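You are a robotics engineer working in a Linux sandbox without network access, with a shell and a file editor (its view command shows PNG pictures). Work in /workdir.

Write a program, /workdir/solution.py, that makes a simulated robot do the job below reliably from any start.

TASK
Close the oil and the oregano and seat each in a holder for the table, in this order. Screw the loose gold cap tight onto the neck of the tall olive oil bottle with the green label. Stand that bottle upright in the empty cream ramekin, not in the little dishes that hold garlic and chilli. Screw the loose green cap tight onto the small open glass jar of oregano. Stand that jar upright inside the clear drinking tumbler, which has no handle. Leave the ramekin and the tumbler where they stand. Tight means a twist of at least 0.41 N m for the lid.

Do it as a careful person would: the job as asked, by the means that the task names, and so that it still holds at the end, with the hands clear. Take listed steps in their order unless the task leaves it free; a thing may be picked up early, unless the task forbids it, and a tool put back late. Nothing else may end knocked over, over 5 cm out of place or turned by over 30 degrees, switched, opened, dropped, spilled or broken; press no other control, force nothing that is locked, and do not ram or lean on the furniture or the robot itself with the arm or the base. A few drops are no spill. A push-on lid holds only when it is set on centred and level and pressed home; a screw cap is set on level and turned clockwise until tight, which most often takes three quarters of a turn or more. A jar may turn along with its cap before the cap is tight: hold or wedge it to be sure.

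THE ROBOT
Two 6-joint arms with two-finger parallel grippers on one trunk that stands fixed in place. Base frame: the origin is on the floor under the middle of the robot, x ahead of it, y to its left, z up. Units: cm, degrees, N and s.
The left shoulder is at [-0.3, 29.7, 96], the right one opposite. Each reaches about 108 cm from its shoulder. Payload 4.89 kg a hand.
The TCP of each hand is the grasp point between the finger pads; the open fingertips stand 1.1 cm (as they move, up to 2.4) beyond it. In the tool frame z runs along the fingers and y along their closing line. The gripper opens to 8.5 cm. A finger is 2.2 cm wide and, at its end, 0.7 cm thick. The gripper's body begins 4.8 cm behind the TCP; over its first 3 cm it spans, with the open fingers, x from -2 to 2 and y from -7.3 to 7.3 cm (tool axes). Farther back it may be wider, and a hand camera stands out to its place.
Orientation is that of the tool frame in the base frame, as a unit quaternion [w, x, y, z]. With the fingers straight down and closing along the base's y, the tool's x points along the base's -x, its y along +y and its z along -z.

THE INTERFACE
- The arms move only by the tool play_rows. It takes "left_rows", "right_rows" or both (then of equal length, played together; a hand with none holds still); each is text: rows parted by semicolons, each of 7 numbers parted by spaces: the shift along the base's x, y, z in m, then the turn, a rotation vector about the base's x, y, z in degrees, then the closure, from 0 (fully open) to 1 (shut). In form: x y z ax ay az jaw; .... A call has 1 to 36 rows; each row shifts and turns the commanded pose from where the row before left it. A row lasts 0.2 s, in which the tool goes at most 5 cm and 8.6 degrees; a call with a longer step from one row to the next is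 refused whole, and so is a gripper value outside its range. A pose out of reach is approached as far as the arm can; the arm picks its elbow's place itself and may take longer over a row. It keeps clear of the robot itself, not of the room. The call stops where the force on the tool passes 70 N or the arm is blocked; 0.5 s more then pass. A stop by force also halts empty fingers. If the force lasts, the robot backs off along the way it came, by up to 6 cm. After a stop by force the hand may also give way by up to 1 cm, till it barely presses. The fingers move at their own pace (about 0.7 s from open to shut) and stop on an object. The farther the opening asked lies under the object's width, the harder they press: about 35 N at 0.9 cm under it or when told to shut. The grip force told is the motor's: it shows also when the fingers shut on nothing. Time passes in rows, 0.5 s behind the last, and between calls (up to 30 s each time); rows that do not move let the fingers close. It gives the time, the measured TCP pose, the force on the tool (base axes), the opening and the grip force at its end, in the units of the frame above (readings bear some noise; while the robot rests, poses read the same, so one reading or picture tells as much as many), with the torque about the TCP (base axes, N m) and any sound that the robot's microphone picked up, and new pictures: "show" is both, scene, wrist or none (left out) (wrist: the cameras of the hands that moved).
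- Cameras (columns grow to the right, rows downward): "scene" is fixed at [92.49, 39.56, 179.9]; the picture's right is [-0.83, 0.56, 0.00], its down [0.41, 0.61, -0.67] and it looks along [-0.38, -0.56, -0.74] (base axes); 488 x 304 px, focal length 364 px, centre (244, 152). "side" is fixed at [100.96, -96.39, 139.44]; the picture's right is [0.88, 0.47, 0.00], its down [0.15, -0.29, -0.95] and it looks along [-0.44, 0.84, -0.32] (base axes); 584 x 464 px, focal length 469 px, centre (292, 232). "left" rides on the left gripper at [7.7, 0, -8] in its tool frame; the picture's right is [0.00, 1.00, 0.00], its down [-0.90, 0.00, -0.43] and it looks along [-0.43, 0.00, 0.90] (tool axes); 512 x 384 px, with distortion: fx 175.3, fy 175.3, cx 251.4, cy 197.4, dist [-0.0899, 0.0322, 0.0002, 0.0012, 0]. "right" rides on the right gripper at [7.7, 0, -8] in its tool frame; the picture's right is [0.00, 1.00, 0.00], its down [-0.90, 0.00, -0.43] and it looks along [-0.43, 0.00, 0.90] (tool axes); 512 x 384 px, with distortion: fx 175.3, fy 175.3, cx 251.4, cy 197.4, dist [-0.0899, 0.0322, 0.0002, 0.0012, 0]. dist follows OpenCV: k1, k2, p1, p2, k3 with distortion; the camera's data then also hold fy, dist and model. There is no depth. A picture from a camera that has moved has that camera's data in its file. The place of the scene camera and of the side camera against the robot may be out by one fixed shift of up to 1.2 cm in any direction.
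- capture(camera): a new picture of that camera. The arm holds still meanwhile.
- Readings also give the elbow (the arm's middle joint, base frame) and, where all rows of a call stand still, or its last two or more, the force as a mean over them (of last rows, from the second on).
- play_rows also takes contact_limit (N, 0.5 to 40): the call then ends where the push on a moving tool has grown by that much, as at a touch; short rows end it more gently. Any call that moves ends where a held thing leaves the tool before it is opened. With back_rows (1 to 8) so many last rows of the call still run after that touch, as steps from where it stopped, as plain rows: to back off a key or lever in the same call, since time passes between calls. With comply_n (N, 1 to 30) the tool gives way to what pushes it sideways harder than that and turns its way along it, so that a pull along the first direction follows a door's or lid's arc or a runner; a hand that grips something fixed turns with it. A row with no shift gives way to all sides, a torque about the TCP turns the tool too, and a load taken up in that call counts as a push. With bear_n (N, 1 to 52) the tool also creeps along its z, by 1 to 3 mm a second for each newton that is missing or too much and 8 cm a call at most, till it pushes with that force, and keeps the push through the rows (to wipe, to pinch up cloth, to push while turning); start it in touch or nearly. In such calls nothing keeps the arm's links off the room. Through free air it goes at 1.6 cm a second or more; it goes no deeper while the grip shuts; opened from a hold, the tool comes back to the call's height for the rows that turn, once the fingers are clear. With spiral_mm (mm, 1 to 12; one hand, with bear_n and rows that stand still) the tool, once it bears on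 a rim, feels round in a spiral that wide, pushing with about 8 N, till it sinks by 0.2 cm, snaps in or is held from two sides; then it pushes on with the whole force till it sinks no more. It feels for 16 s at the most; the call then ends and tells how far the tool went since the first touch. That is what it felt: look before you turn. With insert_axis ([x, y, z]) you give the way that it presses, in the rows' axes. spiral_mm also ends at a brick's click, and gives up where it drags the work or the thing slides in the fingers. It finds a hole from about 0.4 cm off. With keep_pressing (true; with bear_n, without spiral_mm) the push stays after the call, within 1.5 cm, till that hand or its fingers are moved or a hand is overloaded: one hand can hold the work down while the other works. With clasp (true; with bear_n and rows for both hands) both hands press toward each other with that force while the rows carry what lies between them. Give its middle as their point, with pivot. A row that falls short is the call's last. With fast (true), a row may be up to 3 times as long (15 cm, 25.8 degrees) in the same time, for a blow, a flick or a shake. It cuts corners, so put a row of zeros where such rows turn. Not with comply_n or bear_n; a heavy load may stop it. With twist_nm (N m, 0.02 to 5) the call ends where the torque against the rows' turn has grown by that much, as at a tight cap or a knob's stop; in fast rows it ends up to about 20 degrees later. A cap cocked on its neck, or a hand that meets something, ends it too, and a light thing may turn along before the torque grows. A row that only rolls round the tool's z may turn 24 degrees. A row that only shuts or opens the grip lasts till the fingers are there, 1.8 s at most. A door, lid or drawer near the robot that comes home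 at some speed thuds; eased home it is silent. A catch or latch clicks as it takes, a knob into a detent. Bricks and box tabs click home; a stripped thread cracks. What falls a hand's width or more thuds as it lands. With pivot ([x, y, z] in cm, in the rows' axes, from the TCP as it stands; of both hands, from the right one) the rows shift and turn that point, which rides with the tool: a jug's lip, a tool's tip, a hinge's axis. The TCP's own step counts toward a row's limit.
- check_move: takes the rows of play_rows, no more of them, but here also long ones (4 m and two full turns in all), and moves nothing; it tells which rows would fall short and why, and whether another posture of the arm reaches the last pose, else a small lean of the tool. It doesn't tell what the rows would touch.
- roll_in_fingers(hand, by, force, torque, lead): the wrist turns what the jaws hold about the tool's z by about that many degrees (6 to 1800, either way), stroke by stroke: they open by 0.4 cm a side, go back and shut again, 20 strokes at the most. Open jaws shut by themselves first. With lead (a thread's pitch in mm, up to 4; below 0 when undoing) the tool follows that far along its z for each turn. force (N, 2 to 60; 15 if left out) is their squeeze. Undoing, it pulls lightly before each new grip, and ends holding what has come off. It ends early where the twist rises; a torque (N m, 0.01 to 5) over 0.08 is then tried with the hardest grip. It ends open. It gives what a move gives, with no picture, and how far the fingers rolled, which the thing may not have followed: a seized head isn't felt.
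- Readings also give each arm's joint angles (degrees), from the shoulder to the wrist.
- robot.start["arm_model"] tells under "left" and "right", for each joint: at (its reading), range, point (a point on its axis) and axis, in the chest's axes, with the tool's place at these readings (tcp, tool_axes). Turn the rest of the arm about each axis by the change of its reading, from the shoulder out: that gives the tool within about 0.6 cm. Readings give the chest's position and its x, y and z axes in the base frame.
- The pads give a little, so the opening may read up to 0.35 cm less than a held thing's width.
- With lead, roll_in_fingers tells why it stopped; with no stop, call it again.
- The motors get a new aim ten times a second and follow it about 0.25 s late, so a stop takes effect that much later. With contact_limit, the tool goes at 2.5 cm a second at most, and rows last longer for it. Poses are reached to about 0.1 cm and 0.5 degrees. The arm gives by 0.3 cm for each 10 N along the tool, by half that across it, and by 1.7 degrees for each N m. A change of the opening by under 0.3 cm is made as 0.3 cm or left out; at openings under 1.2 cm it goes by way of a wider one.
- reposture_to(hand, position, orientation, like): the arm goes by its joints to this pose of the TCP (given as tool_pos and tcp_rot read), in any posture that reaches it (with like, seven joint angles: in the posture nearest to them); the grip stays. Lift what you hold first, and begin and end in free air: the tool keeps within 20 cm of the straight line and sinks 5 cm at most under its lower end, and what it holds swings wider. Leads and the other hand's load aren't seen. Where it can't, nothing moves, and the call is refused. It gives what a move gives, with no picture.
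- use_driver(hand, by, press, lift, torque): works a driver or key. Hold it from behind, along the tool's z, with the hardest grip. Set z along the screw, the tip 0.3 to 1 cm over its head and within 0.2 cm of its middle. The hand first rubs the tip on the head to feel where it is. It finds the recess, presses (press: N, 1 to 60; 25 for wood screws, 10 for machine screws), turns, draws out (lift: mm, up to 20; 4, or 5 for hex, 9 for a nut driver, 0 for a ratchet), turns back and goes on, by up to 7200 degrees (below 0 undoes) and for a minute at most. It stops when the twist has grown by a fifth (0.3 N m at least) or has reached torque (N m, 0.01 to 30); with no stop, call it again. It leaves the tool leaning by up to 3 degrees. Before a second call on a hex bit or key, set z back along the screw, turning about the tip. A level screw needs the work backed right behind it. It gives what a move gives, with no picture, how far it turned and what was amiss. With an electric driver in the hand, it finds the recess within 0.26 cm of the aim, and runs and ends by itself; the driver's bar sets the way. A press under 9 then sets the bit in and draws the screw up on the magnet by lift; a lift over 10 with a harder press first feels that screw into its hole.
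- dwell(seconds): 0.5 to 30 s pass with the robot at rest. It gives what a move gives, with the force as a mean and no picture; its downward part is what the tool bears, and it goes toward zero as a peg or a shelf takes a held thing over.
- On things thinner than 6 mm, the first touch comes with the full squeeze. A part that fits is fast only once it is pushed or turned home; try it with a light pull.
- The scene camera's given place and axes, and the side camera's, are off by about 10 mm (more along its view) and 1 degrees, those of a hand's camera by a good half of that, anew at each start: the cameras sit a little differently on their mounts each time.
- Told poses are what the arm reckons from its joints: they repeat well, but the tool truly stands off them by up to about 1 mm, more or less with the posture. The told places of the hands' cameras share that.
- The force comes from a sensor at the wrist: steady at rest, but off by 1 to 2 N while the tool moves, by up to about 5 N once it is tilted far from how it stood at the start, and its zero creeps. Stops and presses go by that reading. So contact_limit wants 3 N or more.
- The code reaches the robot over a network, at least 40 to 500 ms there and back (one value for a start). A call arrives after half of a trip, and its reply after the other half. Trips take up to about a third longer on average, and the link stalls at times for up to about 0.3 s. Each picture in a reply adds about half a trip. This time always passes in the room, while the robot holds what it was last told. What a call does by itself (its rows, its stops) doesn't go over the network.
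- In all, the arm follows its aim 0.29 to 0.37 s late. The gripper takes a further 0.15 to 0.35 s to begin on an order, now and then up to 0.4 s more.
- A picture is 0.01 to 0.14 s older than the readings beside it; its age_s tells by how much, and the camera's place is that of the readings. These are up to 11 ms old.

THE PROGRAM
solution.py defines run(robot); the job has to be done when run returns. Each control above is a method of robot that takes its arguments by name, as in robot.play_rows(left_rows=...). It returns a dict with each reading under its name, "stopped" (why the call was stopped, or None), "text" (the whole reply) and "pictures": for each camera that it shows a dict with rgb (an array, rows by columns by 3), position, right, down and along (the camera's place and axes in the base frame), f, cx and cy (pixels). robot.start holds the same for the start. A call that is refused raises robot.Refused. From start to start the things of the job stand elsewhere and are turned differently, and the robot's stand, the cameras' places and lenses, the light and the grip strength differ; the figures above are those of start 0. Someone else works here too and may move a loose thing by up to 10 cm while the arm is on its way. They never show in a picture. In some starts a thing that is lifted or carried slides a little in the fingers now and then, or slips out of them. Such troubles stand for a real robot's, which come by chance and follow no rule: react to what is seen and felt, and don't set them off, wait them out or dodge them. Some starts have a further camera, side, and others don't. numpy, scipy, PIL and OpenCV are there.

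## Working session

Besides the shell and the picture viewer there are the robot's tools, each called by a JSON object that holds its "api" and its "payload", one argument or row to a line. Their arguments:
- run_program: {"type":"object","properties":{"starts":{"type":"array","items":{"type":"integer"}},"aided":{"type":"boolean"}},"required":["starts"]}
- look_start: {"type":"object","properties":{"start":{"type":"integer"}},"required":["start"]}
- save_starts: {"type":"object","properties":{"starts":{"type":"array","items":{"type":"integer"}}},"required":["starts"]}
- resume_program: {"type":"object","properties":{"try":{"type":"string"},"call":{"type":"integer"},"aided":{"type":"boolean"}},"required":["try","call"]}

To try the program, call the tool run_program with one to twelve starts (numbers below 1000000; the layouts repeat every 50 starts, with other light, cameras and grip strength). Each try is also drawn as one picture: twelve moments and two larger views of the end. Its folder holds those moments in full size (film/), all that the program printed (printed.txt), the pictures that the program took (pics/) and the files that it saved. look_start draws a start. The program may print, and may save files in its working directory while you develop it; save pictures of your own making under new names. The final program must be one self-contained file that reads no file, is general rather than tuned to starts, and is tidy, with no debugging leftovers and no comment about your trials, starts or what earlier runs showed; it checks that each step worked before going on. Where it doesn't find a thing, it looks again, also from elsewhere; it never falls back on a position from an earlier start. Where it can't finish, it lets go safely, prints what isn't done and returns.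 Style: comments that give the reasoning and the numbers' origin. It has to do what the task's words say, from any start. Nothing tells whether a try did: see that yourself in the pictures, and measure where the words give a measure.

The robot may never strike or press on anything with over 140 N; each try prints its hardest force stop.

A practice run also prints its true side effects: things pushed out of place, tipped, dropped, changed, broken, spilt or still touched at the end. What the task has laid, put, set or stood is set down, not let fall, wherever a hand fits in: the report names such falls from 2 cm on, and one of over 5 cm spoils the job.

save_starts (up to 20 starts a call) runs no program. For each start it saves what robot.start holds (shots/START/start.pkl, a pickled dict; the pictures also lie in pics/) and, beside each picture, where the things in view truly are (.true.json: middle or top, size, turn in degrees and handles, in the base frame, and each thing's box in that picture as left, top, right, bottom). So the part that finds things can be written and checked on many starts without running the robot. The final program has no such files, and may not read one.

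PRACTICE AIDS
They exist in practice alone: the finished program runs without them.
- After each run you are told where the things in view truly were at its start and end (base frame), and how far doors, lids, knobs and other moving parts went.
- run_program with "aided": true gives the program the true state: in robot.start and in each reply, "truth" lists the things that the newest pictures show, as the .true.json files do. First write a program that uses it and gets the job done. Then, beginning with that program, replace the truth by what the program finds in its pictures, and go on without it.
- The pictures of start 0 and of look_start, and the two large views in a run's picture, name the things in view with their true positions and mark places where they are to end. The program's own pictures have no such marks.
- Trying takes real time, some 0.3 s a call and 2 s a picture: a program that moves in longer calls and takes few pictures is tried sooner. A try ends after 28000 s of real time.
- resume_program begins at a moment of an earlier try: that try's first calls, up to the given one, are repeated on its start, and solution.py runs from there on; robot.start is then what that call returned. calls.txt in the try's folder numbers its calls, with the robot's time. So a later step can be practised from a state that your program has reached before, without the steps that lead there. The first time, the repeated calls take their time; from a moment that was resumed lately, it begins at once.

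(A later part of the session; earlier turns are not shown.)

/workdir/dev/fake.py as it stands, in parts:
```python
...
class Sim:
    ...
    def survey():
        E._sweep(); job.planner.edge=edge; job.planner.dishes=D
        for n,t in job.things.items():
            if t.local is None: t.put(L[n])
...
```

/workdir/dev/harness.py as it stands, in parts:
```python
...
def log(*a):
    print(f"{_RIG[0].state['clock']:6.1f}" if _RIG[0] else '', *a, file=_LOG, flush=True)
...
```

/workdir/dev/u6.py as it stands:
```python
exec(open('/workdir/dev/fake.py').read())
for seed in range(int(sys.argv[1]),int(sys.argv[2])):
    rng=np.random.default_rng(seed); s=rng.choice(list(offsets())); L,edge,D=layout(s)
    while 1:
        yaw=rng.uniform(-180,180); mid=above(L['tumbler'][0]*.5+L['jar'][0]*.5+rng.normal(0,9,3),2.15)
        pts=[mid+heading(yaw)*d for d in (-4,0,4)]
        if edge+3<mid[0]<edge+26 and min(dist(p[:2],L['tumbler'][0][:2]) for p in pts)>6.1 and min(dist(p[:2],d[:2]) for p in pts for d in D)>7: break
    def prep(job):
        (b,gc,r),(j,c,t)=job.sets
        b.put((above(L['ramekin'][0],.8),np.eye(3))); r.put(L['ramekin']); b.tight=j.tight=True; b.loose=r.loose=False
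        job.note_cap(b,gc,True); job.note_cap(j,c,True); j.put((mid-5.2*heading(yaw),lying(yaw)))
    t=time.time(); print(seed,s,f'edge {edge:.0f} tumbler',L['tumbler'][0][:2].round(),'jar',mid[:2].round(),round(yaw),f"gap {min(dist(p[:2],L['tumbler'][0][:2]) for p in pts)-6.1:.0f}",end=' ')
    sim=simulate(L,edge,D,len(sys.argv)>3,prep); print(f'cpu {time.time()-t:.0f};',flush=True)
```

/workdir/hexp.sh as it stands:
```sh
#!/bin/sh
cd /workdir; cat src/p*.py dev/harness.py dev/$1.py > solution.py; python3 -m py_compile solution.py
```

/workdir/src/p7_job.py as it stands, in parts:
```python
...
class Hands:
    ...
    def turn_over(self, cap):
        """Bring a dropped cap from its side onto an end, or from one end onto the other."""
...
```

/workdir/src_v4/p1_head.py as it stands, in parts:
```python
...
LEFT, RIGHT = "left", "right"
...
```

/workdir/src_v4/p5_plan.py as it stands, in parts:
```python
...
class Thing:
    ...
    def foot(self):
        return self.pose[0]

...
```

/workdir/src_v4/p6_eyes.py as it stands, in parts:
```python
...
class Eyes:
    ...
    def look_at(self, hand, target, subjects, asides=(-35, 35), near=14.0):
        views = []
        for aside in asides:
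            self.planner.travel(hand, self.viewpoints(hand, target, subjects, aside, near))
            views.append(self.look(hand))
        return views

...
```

```bash
cd /workdir && sed -n 260,520p src/p7_job.py; cat dev/harness.py; cat dev/sum.sh
```

```text
            self.eyes.rest(hand)


# ---------------------------------------------------------------- the job

class Job:
    """The four steps, each of which can be taken up again after trouble."""

    TWIST = 0.62  # N m: half as much again as the 0.41 asked for, as the wrist's reading is off by up to 0.1
    SEATED, HOME = 0.7, 0.35  # a cap's top over the mouth: as it rests on the thread, and when tight
    HALF_THREAD = 135  # degrees: a cap that jams before half of its three quarters of a turn is cocked
    FLOORS = {"ramekin": 0.8, "tumbler": 1.2}  # how high over the counter a holder's floor lies
    ATTEMPTS = 6  # for each step

    def __init__(self, robot):
        self.rig = Rig(robot)
        self.things = {name: Thing(name, self.rig) for name in SHAPES}
        self.planner = Planner(self.rig, self.things)
        self.eyes = Eyes(self.rig, self.planner, self.things)
        self.hands = Hands(self.rig, self.planner, self.eyes, self.things)
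        self.sets = [[self.things[name] for name in names]
                     for names in (("bottle", "gold cap", "ramekin"), ("jar", "green cap", "tumbler"))]

    # ------------------------------------------------------------ making room

    def screwing_poses(self, vessel):
        """Upright tool poses on the cap of a vessel, those nearest the hand's present yaw first."""
        now = bearing(-self.rig.pose(RIGHT)[1][:, 0])
        tcp = vessel.at(vessel.mouth + self.SEATED + 0.6)  # the pads cover all but 0.2 of the cap
        return [(tcp, top_frame(now + yaw)) for yaw in sorted(range(-180, 180, 15), key=abs)]

    def screwing_margin(self, vessel, left_arm):
        """A margin for those poses: the wrist swings 35 degrees either way, and the cap comes from above."""
        # On the jar the hands are only 1 apart, which will do, as both are exactly where they are told.
        gauge = self.planner.gauge(RIGHT, [vessel], 5.5, left_arm - [0, 0, 0, 0.9])
        return lambda pose: self.planner.margin(
            RIGHT, [shifted(pose, 3 * UP)] + [(pose[0], turn(UP * a) @ pose[1]) for a in (0, -35, 35)], gauge)

    def vice(self, vessel, cap):
        """The margin of the left hand's grip on the vessel, and that arm's bulk at the grip and before it."""
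        arm = self.rig.arms[LEFT]
        lane = self.planner.lane(vessel, HOLD[vessel.name], [cap], self.planner.at_rest(RIGHT))
        hold = next(roomy(self.planner.grasps(vessel, HOLD[vessel.name]), lane), None)
        if hold is None:
            return BLOCKED, None, None
        joints = arm.solve(hold)
        return lane(hold), arm.spheres(joints, HOLD[vessel.name].width), arm.spheres(
            arm.solve(backed(hold, LANE), joints), OPEN)

    def working_room(self, vessel, cap, foot):
        """The margin with which both hands could close the vessel if it stood at `foot`."""
        planner, arms, stood = self.planner, self.rig.arms, vessel.pose
        if arms[RIGHT].solve((above(foot, vessel.mouth + 6), top_frame(20))) is None:
            return BLOCKED
        if dist(foot, vessel.foot) > 0.1:
            vessel.put((foot, turn(UP * arms[LEFT].easy_yaw(foot))))  # on its way it can be turned to suit
        room, left_arm, _ = self.vice(vessel, cap)
        if room >= TIGHT:
            room = min(room, best_margin(self.screwing_poses(vessel), self.screwing_margin(vessel, left_arm)))
        if room >= TIGHT:
            lane = planner.lane(cap, MOVE[cap.name], [], planner.at_rest(LEFT))
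            room = min(room, best_margin(planner.grasps(cap, MOVE[cap.name]), lane))
        vessel.put(stood)
        return room

    def bring(self, vessel, cap):
        """See that the vessel stands where both hands have room to work on it."""
        if self.working_room(vessel, cap, vessel.foot) >= 1.0:
            return
        spot = next(roomy(self.planner.spots(vessel, vessel.foot), lambda foot: self.working_room(vessel, cap, foot)), None)
        if spot is None:
            raise Trouble(f"there is no room to work on the {vessel.name}")
        self.hands.shift(vessel, [spot])

    def fetch(self, cap, vessel):
        """Take the cap, which often lies where the left arm will be, and rest it on the counter aside of that."""
        if cap.dropped:
            self.hands.make_way(RIGHT)
            self.eyes.locate(cap, RIGHT)
            if cap.inverted or lies(cap.pose[1]):
                self.hands.turn_over(cap)
        self.hands.take(cap, MOVE[cap.name], vessel.at(vessel.mouth))
        _, holding, coming = self.vice(vessel, cap)
        if holding is None:
            raise Trouble(f"there is no room to hold the {vessel.name}")
        self.hands.carry(cap, [cap.foot] + self.planner.spots(cap, cap.foot), LIFT,
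                         other_arm=np.vstack([holding, coming]) + [0, 0, 0, 1])
        self.hands.lower(cap, above(cap.foot, 0))
        cap.put((above(cap.foot, 0), cap.pose[1]), RIGHT)  # the touch tells how far it has slid in the fingers

    # ------------------------------------------------------------ closing

    def note_cap(self, vessel, cap, on):
        """Keep book: on its vessel the cap is part of that one's outline, and no thing of its own."""
        vessel.shape = SHAPES[vessel.name]
        if on:
            vessel.shape = vessel.shape.capped(cap.shape, vessel.mouth + self.HOME)
            self.things.pop(cap.name)
            cap.screwed = 0
        else:
            self.things[cap.name] = cap

    def seat(self, cap, vessel):
        """Set the held cap on the mouth of the held vessel, and leave it there with the hand open."""
        hands, depth = self.hands, cap.shape.height - self.SEATED
        seat = vessel.at(vessel.mouth - depth)
        hands.carry(cap, [seat], depth + HOVER, into=vessel)
        # The height alone would not tell: rim and seat are 1.2 apart, and a cap may slide up in the fingers.
        if not hands.insert(cap, seat, vessel, lambda: -1.3 < cap.foot[2] - seat[2] < depth - 0.25 and hands.caught()):
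            cap.inverted = cap.dropped  # its outline is the same either way up
            raise Trouble(f"the {cap.name} stopped on the rim of the {vessel.name}")
        # Let go, the cap levels itself on the thread.
        self.rig.set_gap(RIGHT, cap.grip.width + 1.2)
        self.note_cap(vessel, cap, on=True)

    def roll(self, cap, by):
        """Turn the cap clockwise, stroke by stroke, on a thread of 3 mm; returns whether the twist stopped it."""
        reply = self.rig.call("roll_in_fingers", hand=RIGHT, by=by, force=20, torque=self.TWIST, lead=math.copysign(3, by))
        self.rig.closure[RIGHT] = 1 - self.rig.gap(RIGHT) / OPEN
        cap.screwed = max(cap.screwed + math.copysign(reply["fingers rolled"], by), 0)
        return "torque" in (reply["stopped"] or "")

    def tighten(self, cap, vessel):
        """Screw the seated cap on, and try it with a pull. One that did not take ends in the hand again."""
        rig = self.rig
        pose = next(roomy(self.screwing_poses(vessel), self.screwing_margin(vessel, rig.spheres(LEFT))), None)
        if pose is None:
            raise Trouble(f"there is no room to turn the {cap.name}")
        if dist(rig.pose(RIGHT)[0], pose[0]) > 1.5 or np.linalg.norm(turn_between(rig.pose(RIGHT)[1], pose[1])) > 4:
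            rig.set_gap(RIGHT, cap.grip.opening)
            rig.move(RIGHT, backed(rig.pose(RIGHT), 3.5), step=1.5)
            self.planner.travel(RIGHT, [shifted(pose, 3 * UP)], step=2.5)
        rig.place(RIGHT, pose)

        stopped = self.roll(cap, 720)
        tight = stopped and cap.screwed >= self.HALF_THREAD
        if stopped and not tight:
            self.roll(cap, -cap.screwed - 30)
        if rig.set_gap(RIGHT, 0) < cap.grip.width - 0.6:
            self.note_cap(vessel, cap, on=False)
            cap.lose()
            raise Trouble(f"the {cap.name} has fallen off")
        cap.put((vessel.at(vessel.mouth + self.SEATED - cap.shape.height), np.eye(3)), RIGHT)
        # The arms give 0.4 under 8 N, and the pads can slide 1.6 up the cap: only a free cap comes along for 3.
        grasp = rig.pose(RIGHT)
        if rig.feel(RIGHT, shifted(grasp, 3 * UP), 8, step=0.12) or not self.hands.holds(cap):
            vessel.tight = tight
            rig.feel(RIGHT, grasp, 8, step=0.2)  # in case the vessel has been lifted
            rig.set_gap(RIGHT, cap.grip.opening)
        else:
            self.note_cap(vessel, cap, on=False)
        rig.move(RIGHT, shifted(grasp, 3 * UP), step=1.5)

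    def close(self, vessel, cap):
        views = None
        if cap.name in self.things:
            self.bring(vessel, cap)
        if vessel.name == "jar":
            # Its glass shows best from above, so the right hand looks at it for the left one.
            self.hands.make_way(RIGHT)
            views = self.eyes.locate(vessel, RIGHT)
        if cap.name in self.things:
            self.fetch(cap, vessel)
        self.hands.take(vessel, HOLD[vessel.name], views=views)
        for _ in range(3):
            if cap.name in self.things:
                self.seat(cap, vessel)
            self.tighten(cap, vessel)
            if vessel.tight:
                return
        raise Trouble(f"the {cap.name} does not come tight")

    # ------------------------------------------------------------ standing in the holders

    def stand(self, vessel, holder):
        """Stand the closed vessel in its holder."""
        hands, eyes = self.hands, self.eyes
        hand, floor, rim = HOIST[vessel.name].hand, self.FLOORS[holder.name], holder.shape.height
        eyes.rest(RIGHT)
        if lies(vessel.pose[1]):
            hands.set_up(vessel)
        elif hand == LEFT and dist(vessel.foot, holder.foot) > 25:
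            # Across the counter the left hand cannot reach as high as the neck: bring the bottle near first.
            hands.shift(vessel, self.planner.spots(vessel, holder.foot))
        elif vessel.hand:
            hands.release(vessel)
        hands.make_way(hand)
        eyes.locate(holder, hand)
        hands.take(vessel, HOIST[vessel.name], above(holder.foot, floor))
        hands.carry(vessel, [above(holder.foot, floor)], vessel.grip.lift - floor, vessel.grip.lift, holder)
        # From above, the camera sees the rim round the load; the left one's view is blocked by its hand.
        if hand == RIGHT and not eyes.confirm(holder, [eyes.look(RIGHT)]):
            raise Trouble(f"the {holder.name} is not under the {vessel.name}")
        if not hands.insert(vessel, above(holder.foot, floor), holder, lambda: vessel.lowest < (floor + rim) / 2):
            raise Trouble(f"the {vessel.name} stopped on the rim of the {holder.name}")
        hands.release(vessel, floor)
        self.check_stands(vessel, holder)
        if vessel.loose:
            raise Trouble(f"the {vessel.name} is not seen upright in the {holder.name}")

    def check_stands(self, vessel, holder):
        """Look whether the vessel, closed and upright, stands in the holder, and note it if so."""
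        hand = HOIST[vessel.name].hand
        views = self.eyes.look_at(hand, holder.at(vessel.shape.height / 2), [vessel, holder])
        # The vessel has at most 1.3 of play; beside the holder it would be 5 or more from its middle.
        vessel.put((above(holder.foot, self.FLOORS[holder.name]), vessel.pose[1]))
        if self.eyes.confirm(vessel, views, 1.6) and self.eyes.sees_round(holder, views):
            vessel.loose = holder.loose = False

    # ------------------------------------------------------------ the whole

    def undone(self):
        """The steps that remain, in their order."""
        steps = []
        for vessel, cap, holder in self.sets:
            steps += [f"screwing the {cap.name} onto the {vessel.name}"] * (not vessel.tight)
            steps += [f"standing the {vessel.name} in the {holder.name}"] * vessel.loose
        return steps

    def work(self):
        """Do what remains, beginning with a fresh look at the counter."""
        if self.eyes.rounds:
            self.hands.let_go()
            for vessel, _, holder in self.sets:
                # One that was lost over its holder may well have landed in it.
                if vessel.tight and vessel.loose and dist(vessel.foot[:2], holder.foot[:2]) < holder.shape.radius:
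                    self.check_stands(vessel, holder)
                    self.hands.let_go()
        if self.undone():
            self.eyes.survey()
        for vessel, cap, holder in self.sets:
            if not vessel.tight:
                self.close(vessel, cap)
            if vessel.loose:
                self.stand(vessel, holder)

    def do(self):
        failures = collections.Counter()
        while self.undone() and failures[self.undone()[0]] < self.ATTEMPTS:
            try:
                self.work()
            except Trouble as trouble:
                failures[self.undone()[0]] += 1
                print(f"Trouble in {self.undone()[0]}: {trouble}.")
        for _ in range(2):
            try:
                self.hands.let_go()
                break
            except Trouble as trouble:
                print(f"Trouble in letting go: {trouble}.")
        undone = self.undone()
        print("Not done: " + "; ".join(undone) if undone else "Both are closed and stand in their holders.")


def run(robot):
    Job(robot).do()


# ======================= development harness =======================
import pickle, sys, time, traceback
_LOG = open('log.txt', 'w'); _T = {}; _SHOTS = []; _RIG = [None]; _JOB = [None]
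np.set_printoptions(precision=2, suppress=True, linewidth=200)
def log(*a):
    print(f"{_RIG[0].state['clock']:6.1f}" if _RIG[0] else '', *a, file=_LOG, flush=True)
def _name(t):
    if t['name'] == 'lid': return 'gold cap' if min(t['size'][:2]) < 3.6 else 'green cap'
    return {'olive oil bottle': 'bottle', 'spice jar': 'jar'}.get(t['name'], t['name'])
_call = Rig.call; _N = [0]
def _c(self, control, **k):
    _RIG[0] = self; rep = _call(self, control, **k); _N[0] += 1
    for t in rep.get('truth') or []:
        n = _name(t)
        if n in SHAPES:
            held = _JOB[0] and n in _JOB[0].things and _JOB[0].things[n].hand
            if n in _T and not held and (not _JOB[0] or n in _JOB[0].things) and not _T[n].get('held') and dist(_T[n]['centre'], t['centre']) > 1.0: log('  !! moved', n, _T[n]['centre'], '->', t['centre'], 'tilt', t['tilt'], 'calls', _T[n]['when'], _N[0])
            _T[n] = dict(t, when=_N[0], held=held)
    if _JOB[0]:
        for n, t in _JOB[0].things.items():
            if t.hand and n in _T: _T[n]['held'] = True
    if sys._getframe(3).f_code.co_name == 'caught': log('       side force', rep['right_force'])
    if rep['stopped'] and not (sys._getframe(3).f_code.co_name == 'lower' and 'force on the tool changed' in rep['stopped']): log('  call', _N[0], control, 'STOP', rep['stopped'][:110])
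    extra = [l for l in rep['text'].split('\n') if not l.startswith(('left_', 'right_', 'chest', 'clock', 'left joint', 'right joint', 'stopped', 'truth')) and l.strip()]
    if extra and control != 'capture': log('  call', _N[0], control, [e[:140] for e in extra])
    return rep
Rig.call = _c
_cap = Rig.capture
def _capture(self, hand):
    v = _cap(self, hand); v.number = len(_SHOTS)
    pic = {k: x for k, x in self.state['pictures'][hand].items() if k != 'rgb'}
    _SHOTS.append(dict(pic=pic, png=cv2.imencode('.png', v.rgb)[1], hand=hand, pose=v.pose, gap=v.gap, other=v.other_arm, call=_N[0], truth={n: t for n, t in _T.items() if t['when'] == _N[0]}))
    return v
Rig.capture = _capture
_sm = View.set_mount
def _set(self, e):
    _sm(self, e)
    if hasattr(self, 'number'): _SHOTS[self.number]['mount'] = e
View.set_mount = _set
def _err(name, pose, thing=None):
    t = _T.get(name)
    if not t: return ''
    if t['when'] < _N[0] - 1 and thing is not None and thing.hand: return ''
    h = SHAPES[name].height; c = pose[0] + pose[1][:, 2] * h / 2
    return f"err {c - t['centre']} tilt {slant(pose[1]):.1f}/{t['tilt']}" + (f" yaw {wrap(bearing(pose[1][:, 0]) - t['yaw'], 90):.0f}" if name == 'bottle' else '') + ('' if t['when'] >= _N[0] - 1 else ' (old)')
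_fit = Shape.fit; _F = [0, None]
def _f(self, views, *a, **k):
    r = _fit(self, views, *a, **k); _F[:] = r[0], [v.number for v in views]; return r
_caught = Hands.caught
def _ca(self):
    r = _caught(self); log('    caught', r); return r
Hands.caught = _ca
Shape.fit = _f
def _wrap(cls, name, quiet=False):
    f = getattr(cls, name)
    def g(self, *a, **k):
        things = [x for x in a if isinstance(x, Thing)]
        if not quiet: log('>', name, *[x.name if isinstance(x, Thing) else x for x in a if not isinstance(x, (list, Grip))], f'(call {_N[0]})')
        r = f(self, *a, **k)
        if name == 'roll': log('    rolled', r, things[0].screwed)
        if quiet:
            t = things[0]
            if name == 'candidates': log('   ', name, t.name, _F[1] if len(_F[1]) < 6 else 'survey', ' | '.join(f'{m:.2f} {s:.2f} {p[0][:2].round(1)}' for m, s, p in r[:2]), _err(t.name, r[0][2], t))
            elif name == 'aim': log('   ', name, _F[1], f'mouth score {_F[0]:.2f}', *[f'{t.name} {_err(t.name, t.pose, t)}' for t in things])
            else: log('   ', name, t.name, *([_F[1], f'score {_F[0]:.2f}'] if name in ('confirm', 'sees_round') else []), r if r is not None else '', t.foot, _err(t.name, t.pose, t), f'gap {_RIG[0].gap(t.hand):.2f}' if t.hand else '', f"F {_RIG[0].state[t.hand + '_force']} T {_RIG[0].state[t.hand + '_wrist_torque']}" if name in ('lower', 'carry', 'insert') else '')
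        return r
    setattr(cls, name, g)
for _n in ('candidates', 'confirm', 'sees_round'): _wrap(Eyes, _n, True)
for _n in ('shut_on', 'lower', 'carry', 'insert'): _wrap(Hands, _n, True)
for _n in ('take', 'set_down', 'let_go', 'release', 'lay', 'take_aside', 'turn_over', 'set_up'): _wrap(Hands, _n)
for _n in ('seat', 'tighten', 'roll', 'stand', 'check_stands'): _wrap(Job, _n)
_wrap(Eyes, 'survey')
_look = Eyes.look
def _lk(self, hand):
    before = set(self.missed); v = _look(self, hand)
    if self.missed - before: log('    missed', self.missed - before, [v.number], *[_err(n, self.things[n].pose) for n in self.missed - before])
    return v
Eyes.look = _lk
_travel = Planner.travel
def _tr(self, hand, goals, *a, **k):
    goals, copy = itertools.tee(goals)
    try: return _travel(self, hand, goals, *a, **k)
    except Trouble as e:
        if 'no free way' in str(e):
            pickle.dump(dict(hand=hand, goals=list(itertools.islice(copy, 3)), edge=self.edge, dishes=self.dishes, start={k: v for k, v in self.rig.robot.start.items() if k != 'pictures'}, state={k: v for k, v in self.rig.state.items() if k != 'pictures'},
                things={n: dict(hand=t.hand, local=t.local, tight=t.tight, tiers=t.shape.tiers) for n, t in self.things.items()}), open(f'noway{_N[0]}.pkl', 'wb'))
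        raise
Planner.travel = _tr
_print = print
def print(*a, **k):
    if 'file' in k: return _print(*a, **k)
    log('PRINT', *a); _print(*a)
def run(robot):
    t = time.process_time()
    try: _JOB[0] = Job(robot); globals().get('prep', id)(_JOB[0]); _JOB[0].do()
    except Exception: log(traceback.format_exc()); _print(traceback.format_exc()[-600:])
    log('cpu', round(time.process_time() - t), 'calls', _N[0], 'pics', len(_SHOTS))
    for n, t in _T.items(): log('truth', n, t['centre'], t['tilt'], t['foot_top_z'])
    pickle.dump(_SHOTS, open('shots.pkl', 'wb'))
#!/bin/bash
for r in /workdir/runs/$1_start*; do echo "== $(basename $r) $(grep -o 'cpu.*' $r/log.txt)"; grep -E "missed|!! moved|PRINT T|rolled [TF]|False|left the tool|> lay|Traceback|passed its limit" $r/log.txt | cut -c1-170; done
```

```bash
cd /workdir && cat dev/exp8.py dev/exp4.py lying.sh; ls runs | tail -20; awk 'length>120{print FILENAME": "FNR": "length}' src/p*.py
```

```text
def prep(job):
    """lay each cap on its side, find it anew, and turn it up and over"""
    def tell(cap, what):
        job.eyes.look_at(RIGHT, cap.middle, [cap], [0]); t = _T[cap.name]
        log('PRINT T', what, cap.name, t['centre'], 'tilt', t['tilt'], 'believed', cap.middle, round(slant(cap.pose[1])), 'age', _N[0] - t['when'])
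    def do():
        H = job.hands; job.eyes.survey(); caps = [job.things[n] for n in ('gold cap', 'green cap')]
        q = Hands.quarter_turns
        for cap in caps:
            H.quarter_turns = lambda c, tool: q(c, tool)[:1]
            H.turn_over(cap); cap.dropped = True; tell(cap, 'on side')
        H.quarter_turns = q
        H.let_go(); job.eyes.survey()
        for cap in caps:
            tell(cap, 'found')
            try:
                H.turn_over(cap); tell(cap, 'on end')
                H.turn_over(cap); tell(cap, 'over')
            except Trouble as e: print('Trouble', e); H.let_go()
    job.do = do
_ch = Hands.check_hold
def _chk(self, thing):
    if sys._getframe(1).f_code.co_name == 'turn_over':
        self.rig.call('capture', camera='right'); tcp, frame = self.rig.pose(RIGHT); t = _T[thing.name]
        log('PRINT T grip', frame.T @ (t['centre'] - tcp), 'tilt', t['tilt'], 'gap', self.rig.gap(RIGHT), 'tip', tip_reach(self.rig.gap(RIGHT)), self.rig.state['right_force'])
    _ch(self, thing)
Hands.check_hold = _chk

def prep(job):
    """the jar has just fallen out of the right hand"""
    rig = job.rig; T = {_name(t): t for t in rig.call('capture', camera='scene')['truth']}
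    (b, gc, r), (j, c, t) = job.sets
    b.put((above(T['bottle']['centre'], .8), turn(UP * T['bottle']['yaw']))); r.put((above(T['bottle']['centre'], 0), np.eye(3)))
    b.tight = j.tight = True; b.loose = r.loose = False
    job.note_cap(b, gc, True); job.note_cap(j, c, True)
    rig.closure[RIGHT] = 1; rig.closure[LEFT] = 1 - rig.gap(LEFT) / OPEN
    tcp = rig.pose(RIGHT)[0]; j.grip = HOIST['jar']; j.put((tcp - 10.5 * UP, np.eye(3)), RIGHT)
    t.put((above(T['tumbler']['centre'], 0), np.eye(3))); job.eyes.rounds = 1
#!/bin/bash
cd /workdir; m=$(( ($1+$2)/2 ))
(python dev/u6.py $1 $m > v/t0.txt 2>&1 & python dev/u6.py $m $2 > v/t1.txt 2>&1; wait); cat v/t0.txt v/t1.txt | sed 's/Both are closed and stand in their holders./OK/; s/Not done.*//; s/Trouble in standing the jar in the tumbler//' | tr -d '\n' | sed 's/cpu [0-9]*;/&\n/g' | cut -c1-220 > v/x.txt; grep -c OK v/x.txt; grep -v 'OKcpu [0-9];' v/x.txt
027_start222
028_start52
028_start67
028_start72
029_start52
029_start55
029_start68
029_start72
030_start222
030_start223
030_start224
030_start225
030_start226
030_start227
030_start228
030_start229
030_start230
030_start231
030_start232
030_start233
src/p3_shapes.py: 27: 123
src/p3_shapes.py: 33: 121
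src/p4_arm.py: 107: 122
src/p4_arm.py: 143: 123
src/p5_plan.py: 12: 121
src/p5_plan.py: 339: 126
src/p7_job.py: 41: 128
src/p7_job.py: 329: 124
src/p7_job.py: 377: 123
```

```bash
cd /workdir && (time ./lying.sh 0 100) 2>&1 | tail -30
```

```text
Still running in the background as job /tmp/bash_jobs.1000/9bf43040e6f6 (pid 9602).
```

```bash
cd /workdir && cat > dev/exp9.py <<'EOF'

def prep(job):
    """a cap lies upside down, as after a fall"""
    job.eyes.survey()
    name = 'gold cap' if int(round(job.things['bottle'].foot[1] * 10)) % 3 else 'green cap'
    cap = job.things[name]
    job.hands.turn_over(cap); cap.dropped = True
    job.eyes.look_at(RIGHT, cap.middle, [cap], [0]); log('PRINT T inverted', name, _T[name]['tilt'])
EOF
./hexp.sh exp9
```

```text
(no output)
```

{"api": "run_program", "payload": {
  "starts": [55,68,72,61],
  "aided": true
}}

```text
start 55: the program ran to its end; ended at 936 s after 343 calls; force stops 0; side effects: none; picture: runs/031_start55/film.png
truly, at the start (base frame, cm): olive oil bottle middle [75.6, -7.4, 105.8], turned 51.0 degrees; ramekin middle [72.9, 24.4, 93.7], turned 55.0 degrees; spice jar middle [74.1, -23.7, 96.4], turned 53.0 degrees; tumbler middle [77.0, -33.4, 96.0], turned -13.0 degrees
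truly, at the end (base frame, cm): olive oil bottle middle [72.9, 24.5, 106.6], turned 83.0 degrees; ramekin middle [72.9, 24.4, 93.7], turned 55.0 degrees; spice jar middle [76.6, -33.5, 97.6], turned 23.0 degrees; tumbler middle [77.0, -33.4, 96.0], turned -13.0 degrees; lid middle [72.9, 24.5, 120.3], turned 111.0 degrees; lid middle [76.6, -33.5, 102.0], turned 73.0 degrees
truly, parts that move: back left burner knob turns from 0 (shut) to 165 (open) degrees: 0 at the start, 0 to 0 on the way, 0 at the end; top drawer slides from 0 (shut) to 575 (open) mm: 0 at the start, 0 to 0 on the way, 0 at the end; second drawer slides from 0 (shut) to 575 (open) mm: 0 at the start, 0 to 0 on the way, 0 at the end; front left burner knob turns from 0 (shut) to 165 (open) degrees: 0 at the start, 0 to 0 on the way, 0 at the end
Trouble in screwing the gold cap onto the bottle: the gold cap stopped on the rim of the bottle.
Both are closed and stand in their holders.

start 68: the program ran to its end; ended at 2253 s after 909 calls; force stops 0; side effects: none; picture: runs/031_start68/film.png
truly, at the start (base frame, cm): olive oil bottle middle [65.9, 21.4, 105.8], turned 26.0 degrees; ramekin middle [66.6, 43.4, 93.7], turned -63.0 degrees; spice jar middle [79.4, -12.5, 96.4], turned 89.0 degrees; tumbler middle [70.4, -25.4, 96.0], turned 125.0 degrees
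truly, at the end (base frame, cm): olive oil bottle middle [66.5, 43.5, 106.6], turned 7.0 degrees; ramekin middle [66.6, 43.4, 93.7], turned -63.0 degrees; spice jar middle [70.2, -25.5, 99.6], turned 59.0 degrees; tumbler middle [70.4, -25.4, 96.0], turned 125.0 degrees; lid middle [70.2, -25.5, 104.0], turned -35.0 degrees; lid middle [69.8, -25.0, 93.6], turned -167.0 degrees
truly, parts that move: back left burner knob turns from 0 (shut) to 165 (open) degrees: 0 at the start, 0 to 0 on the way, 0 at the end; top drawer slides from 0 (shut) to 575 (open) mm: 0 at the start, 0 to 0 on the way, 0 at the end; second drawer slides from 0 (shut) to 575 (open) mm: 0 at the start, 0 to 0 on the way, 0 at the end; front left burner knob turns from 0 (shut) to 165 (open) degrees: 0 at the start, 0 to 0 on the way, 0 at the end; oven knob turns from 0 (shut) to 265 (open) degrees: 0 at the start, 0 to 0 on the way, 0 at the end
Trouble in screwing the green cap onto the jar: the right hand was stopped: stopped in row 11 (right hand): the held thing left the tool; the commanded pose is now the measured one.
Trouble in screwing the green cap onto the jar: the jar is not where it was seen.
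Trouble in screwing the green cap onto the jar: the green cap stopped on the rim of the jar.
Trouble in standing the jar in the tumbler: the jar is not seen upright in the tumbler.
Trouble in standing the jar in the tumbler: the jar is not found.
Trouble in standing the jar in the tumbler: the jar is not found.
Trouble in standing the jar in the tumbler: the jar is not found.
Trouble in standing the jar in the tumbler: the jar is not found.
Trouble in standing the jar in the tumbler: the jar is not found.
Not done: standing the jar in the tumbler

start 72: the program ran to its end; ended at 908 s after 373 calls; force stops 0; side effects: none; picture: runs/031_start72/film.png
truly, at the start (base frame, cm): olive oil bottle middle [79.3, 29.6, 105.8], turned 5.0 degrees; ramekin middle [67.8, 26.7, 93.7], turned 68.0 degrees; spice jar middle [78.8, -9.0, 96.4], turned -49.0 degrees; tumbler middle [67.6, -16.4, 96.0], turned 82.0 degrees
truly, at the end (base frame, cm): olive oil bottle middle [67.7, 26.7, 106.6], turned -10.0 degrees; ramekin middle [67.8, 26.7, 93.7], turned 69.0 degrees; spice jar middle [67.8, -16.4, 97.6], turned -64.0 degrees; tumbler middle [67.6, -16.4, 96.0], turned 82.0 degrees; lid middle [67.7, 26.7, 120.3], turned 74.0 degrees; lid middle [67.8, -16.4, 102.0], turned 171.0 degrees
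truly, parts that move: back left burner knob turns from 0 (shut) to 165 (open) degrees: 0 at the start, 0 to 0 on the way, 0 at the end; top drawer slides from 0 (shut) to 575 (open) mm: 0 at the start, 0 to 0 on the way, 0 at the end; second drawer slides from 0 (shut) to 575 (open) mm: 0 at the start, 0 to 0 on the way, 0 at the end
Trouble in screwing the green cap onto the jar: the green cap stopped on the rim of the jar.
Both are closed and stand in their holders.

start 61: the program ran to its end; ended at 1063 s after 392 calls; force stops 0; side effects: none; picture: runs/031_start61/film.png
truly, at the start (base frame, cm): olive oil bottle middle [78.8, 31.2, 105.8], turned -22.0 degrees; ramekin middle [67.1, 37.9, 93.7], turned 86.0 degrees; spice jar middle [83.3, -1.8, 96.4], turned -49.0 degrees; tumbler middle [80.6, -23.4, 96.0], turned 156.0 degrees
truly, at the end (base frame, cm): olive oil bottle middle [67.1, 37.8, 106.6], turned 4.0 degrees; ramekin middle [67.0, 37.8, 93.7], turned 86.0 degrees; spice jar middle [80.4, -23.7, 97.6], turned -76.0 degrees; tumbler middle [80.6, -23.4, 96.0], turned 156.0 degrees; lid middle [67.1, 37.8, 120.3], turned 180.0 degrees; lid middle [80.4, -23.7, 102.0], turned -56.0 degrees
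truly, parts that move: back left burner knob turns from 0 (shut) to 165 (open) degrees: 0 at the start, 0 to 0 on the way, 0 at the end; top drawer slides from 0 (shut) to 575 (open) mm: 0 at the start, 0 to 0 on the way, 0 at the end; kitchen scale tare button slides from 0 (shut) to 2 (open) mm: -0 at the start, -0 to -0 on the way, -0 at the end; second drawer slides from 0 (shut) to 575 (open) mm: 0 at the start, 0 to 0 on the way, 0 at the end; front left burner knob turns from 0 (shut) to 165 (open) degrees: 0 at the start, 0 to 0 on the way, 0 at the end
Trouble in screwing the gold cap onto the bottle: the gold cap stopped on the rim of the bottle.
Both are closed and stand in their holders.
```

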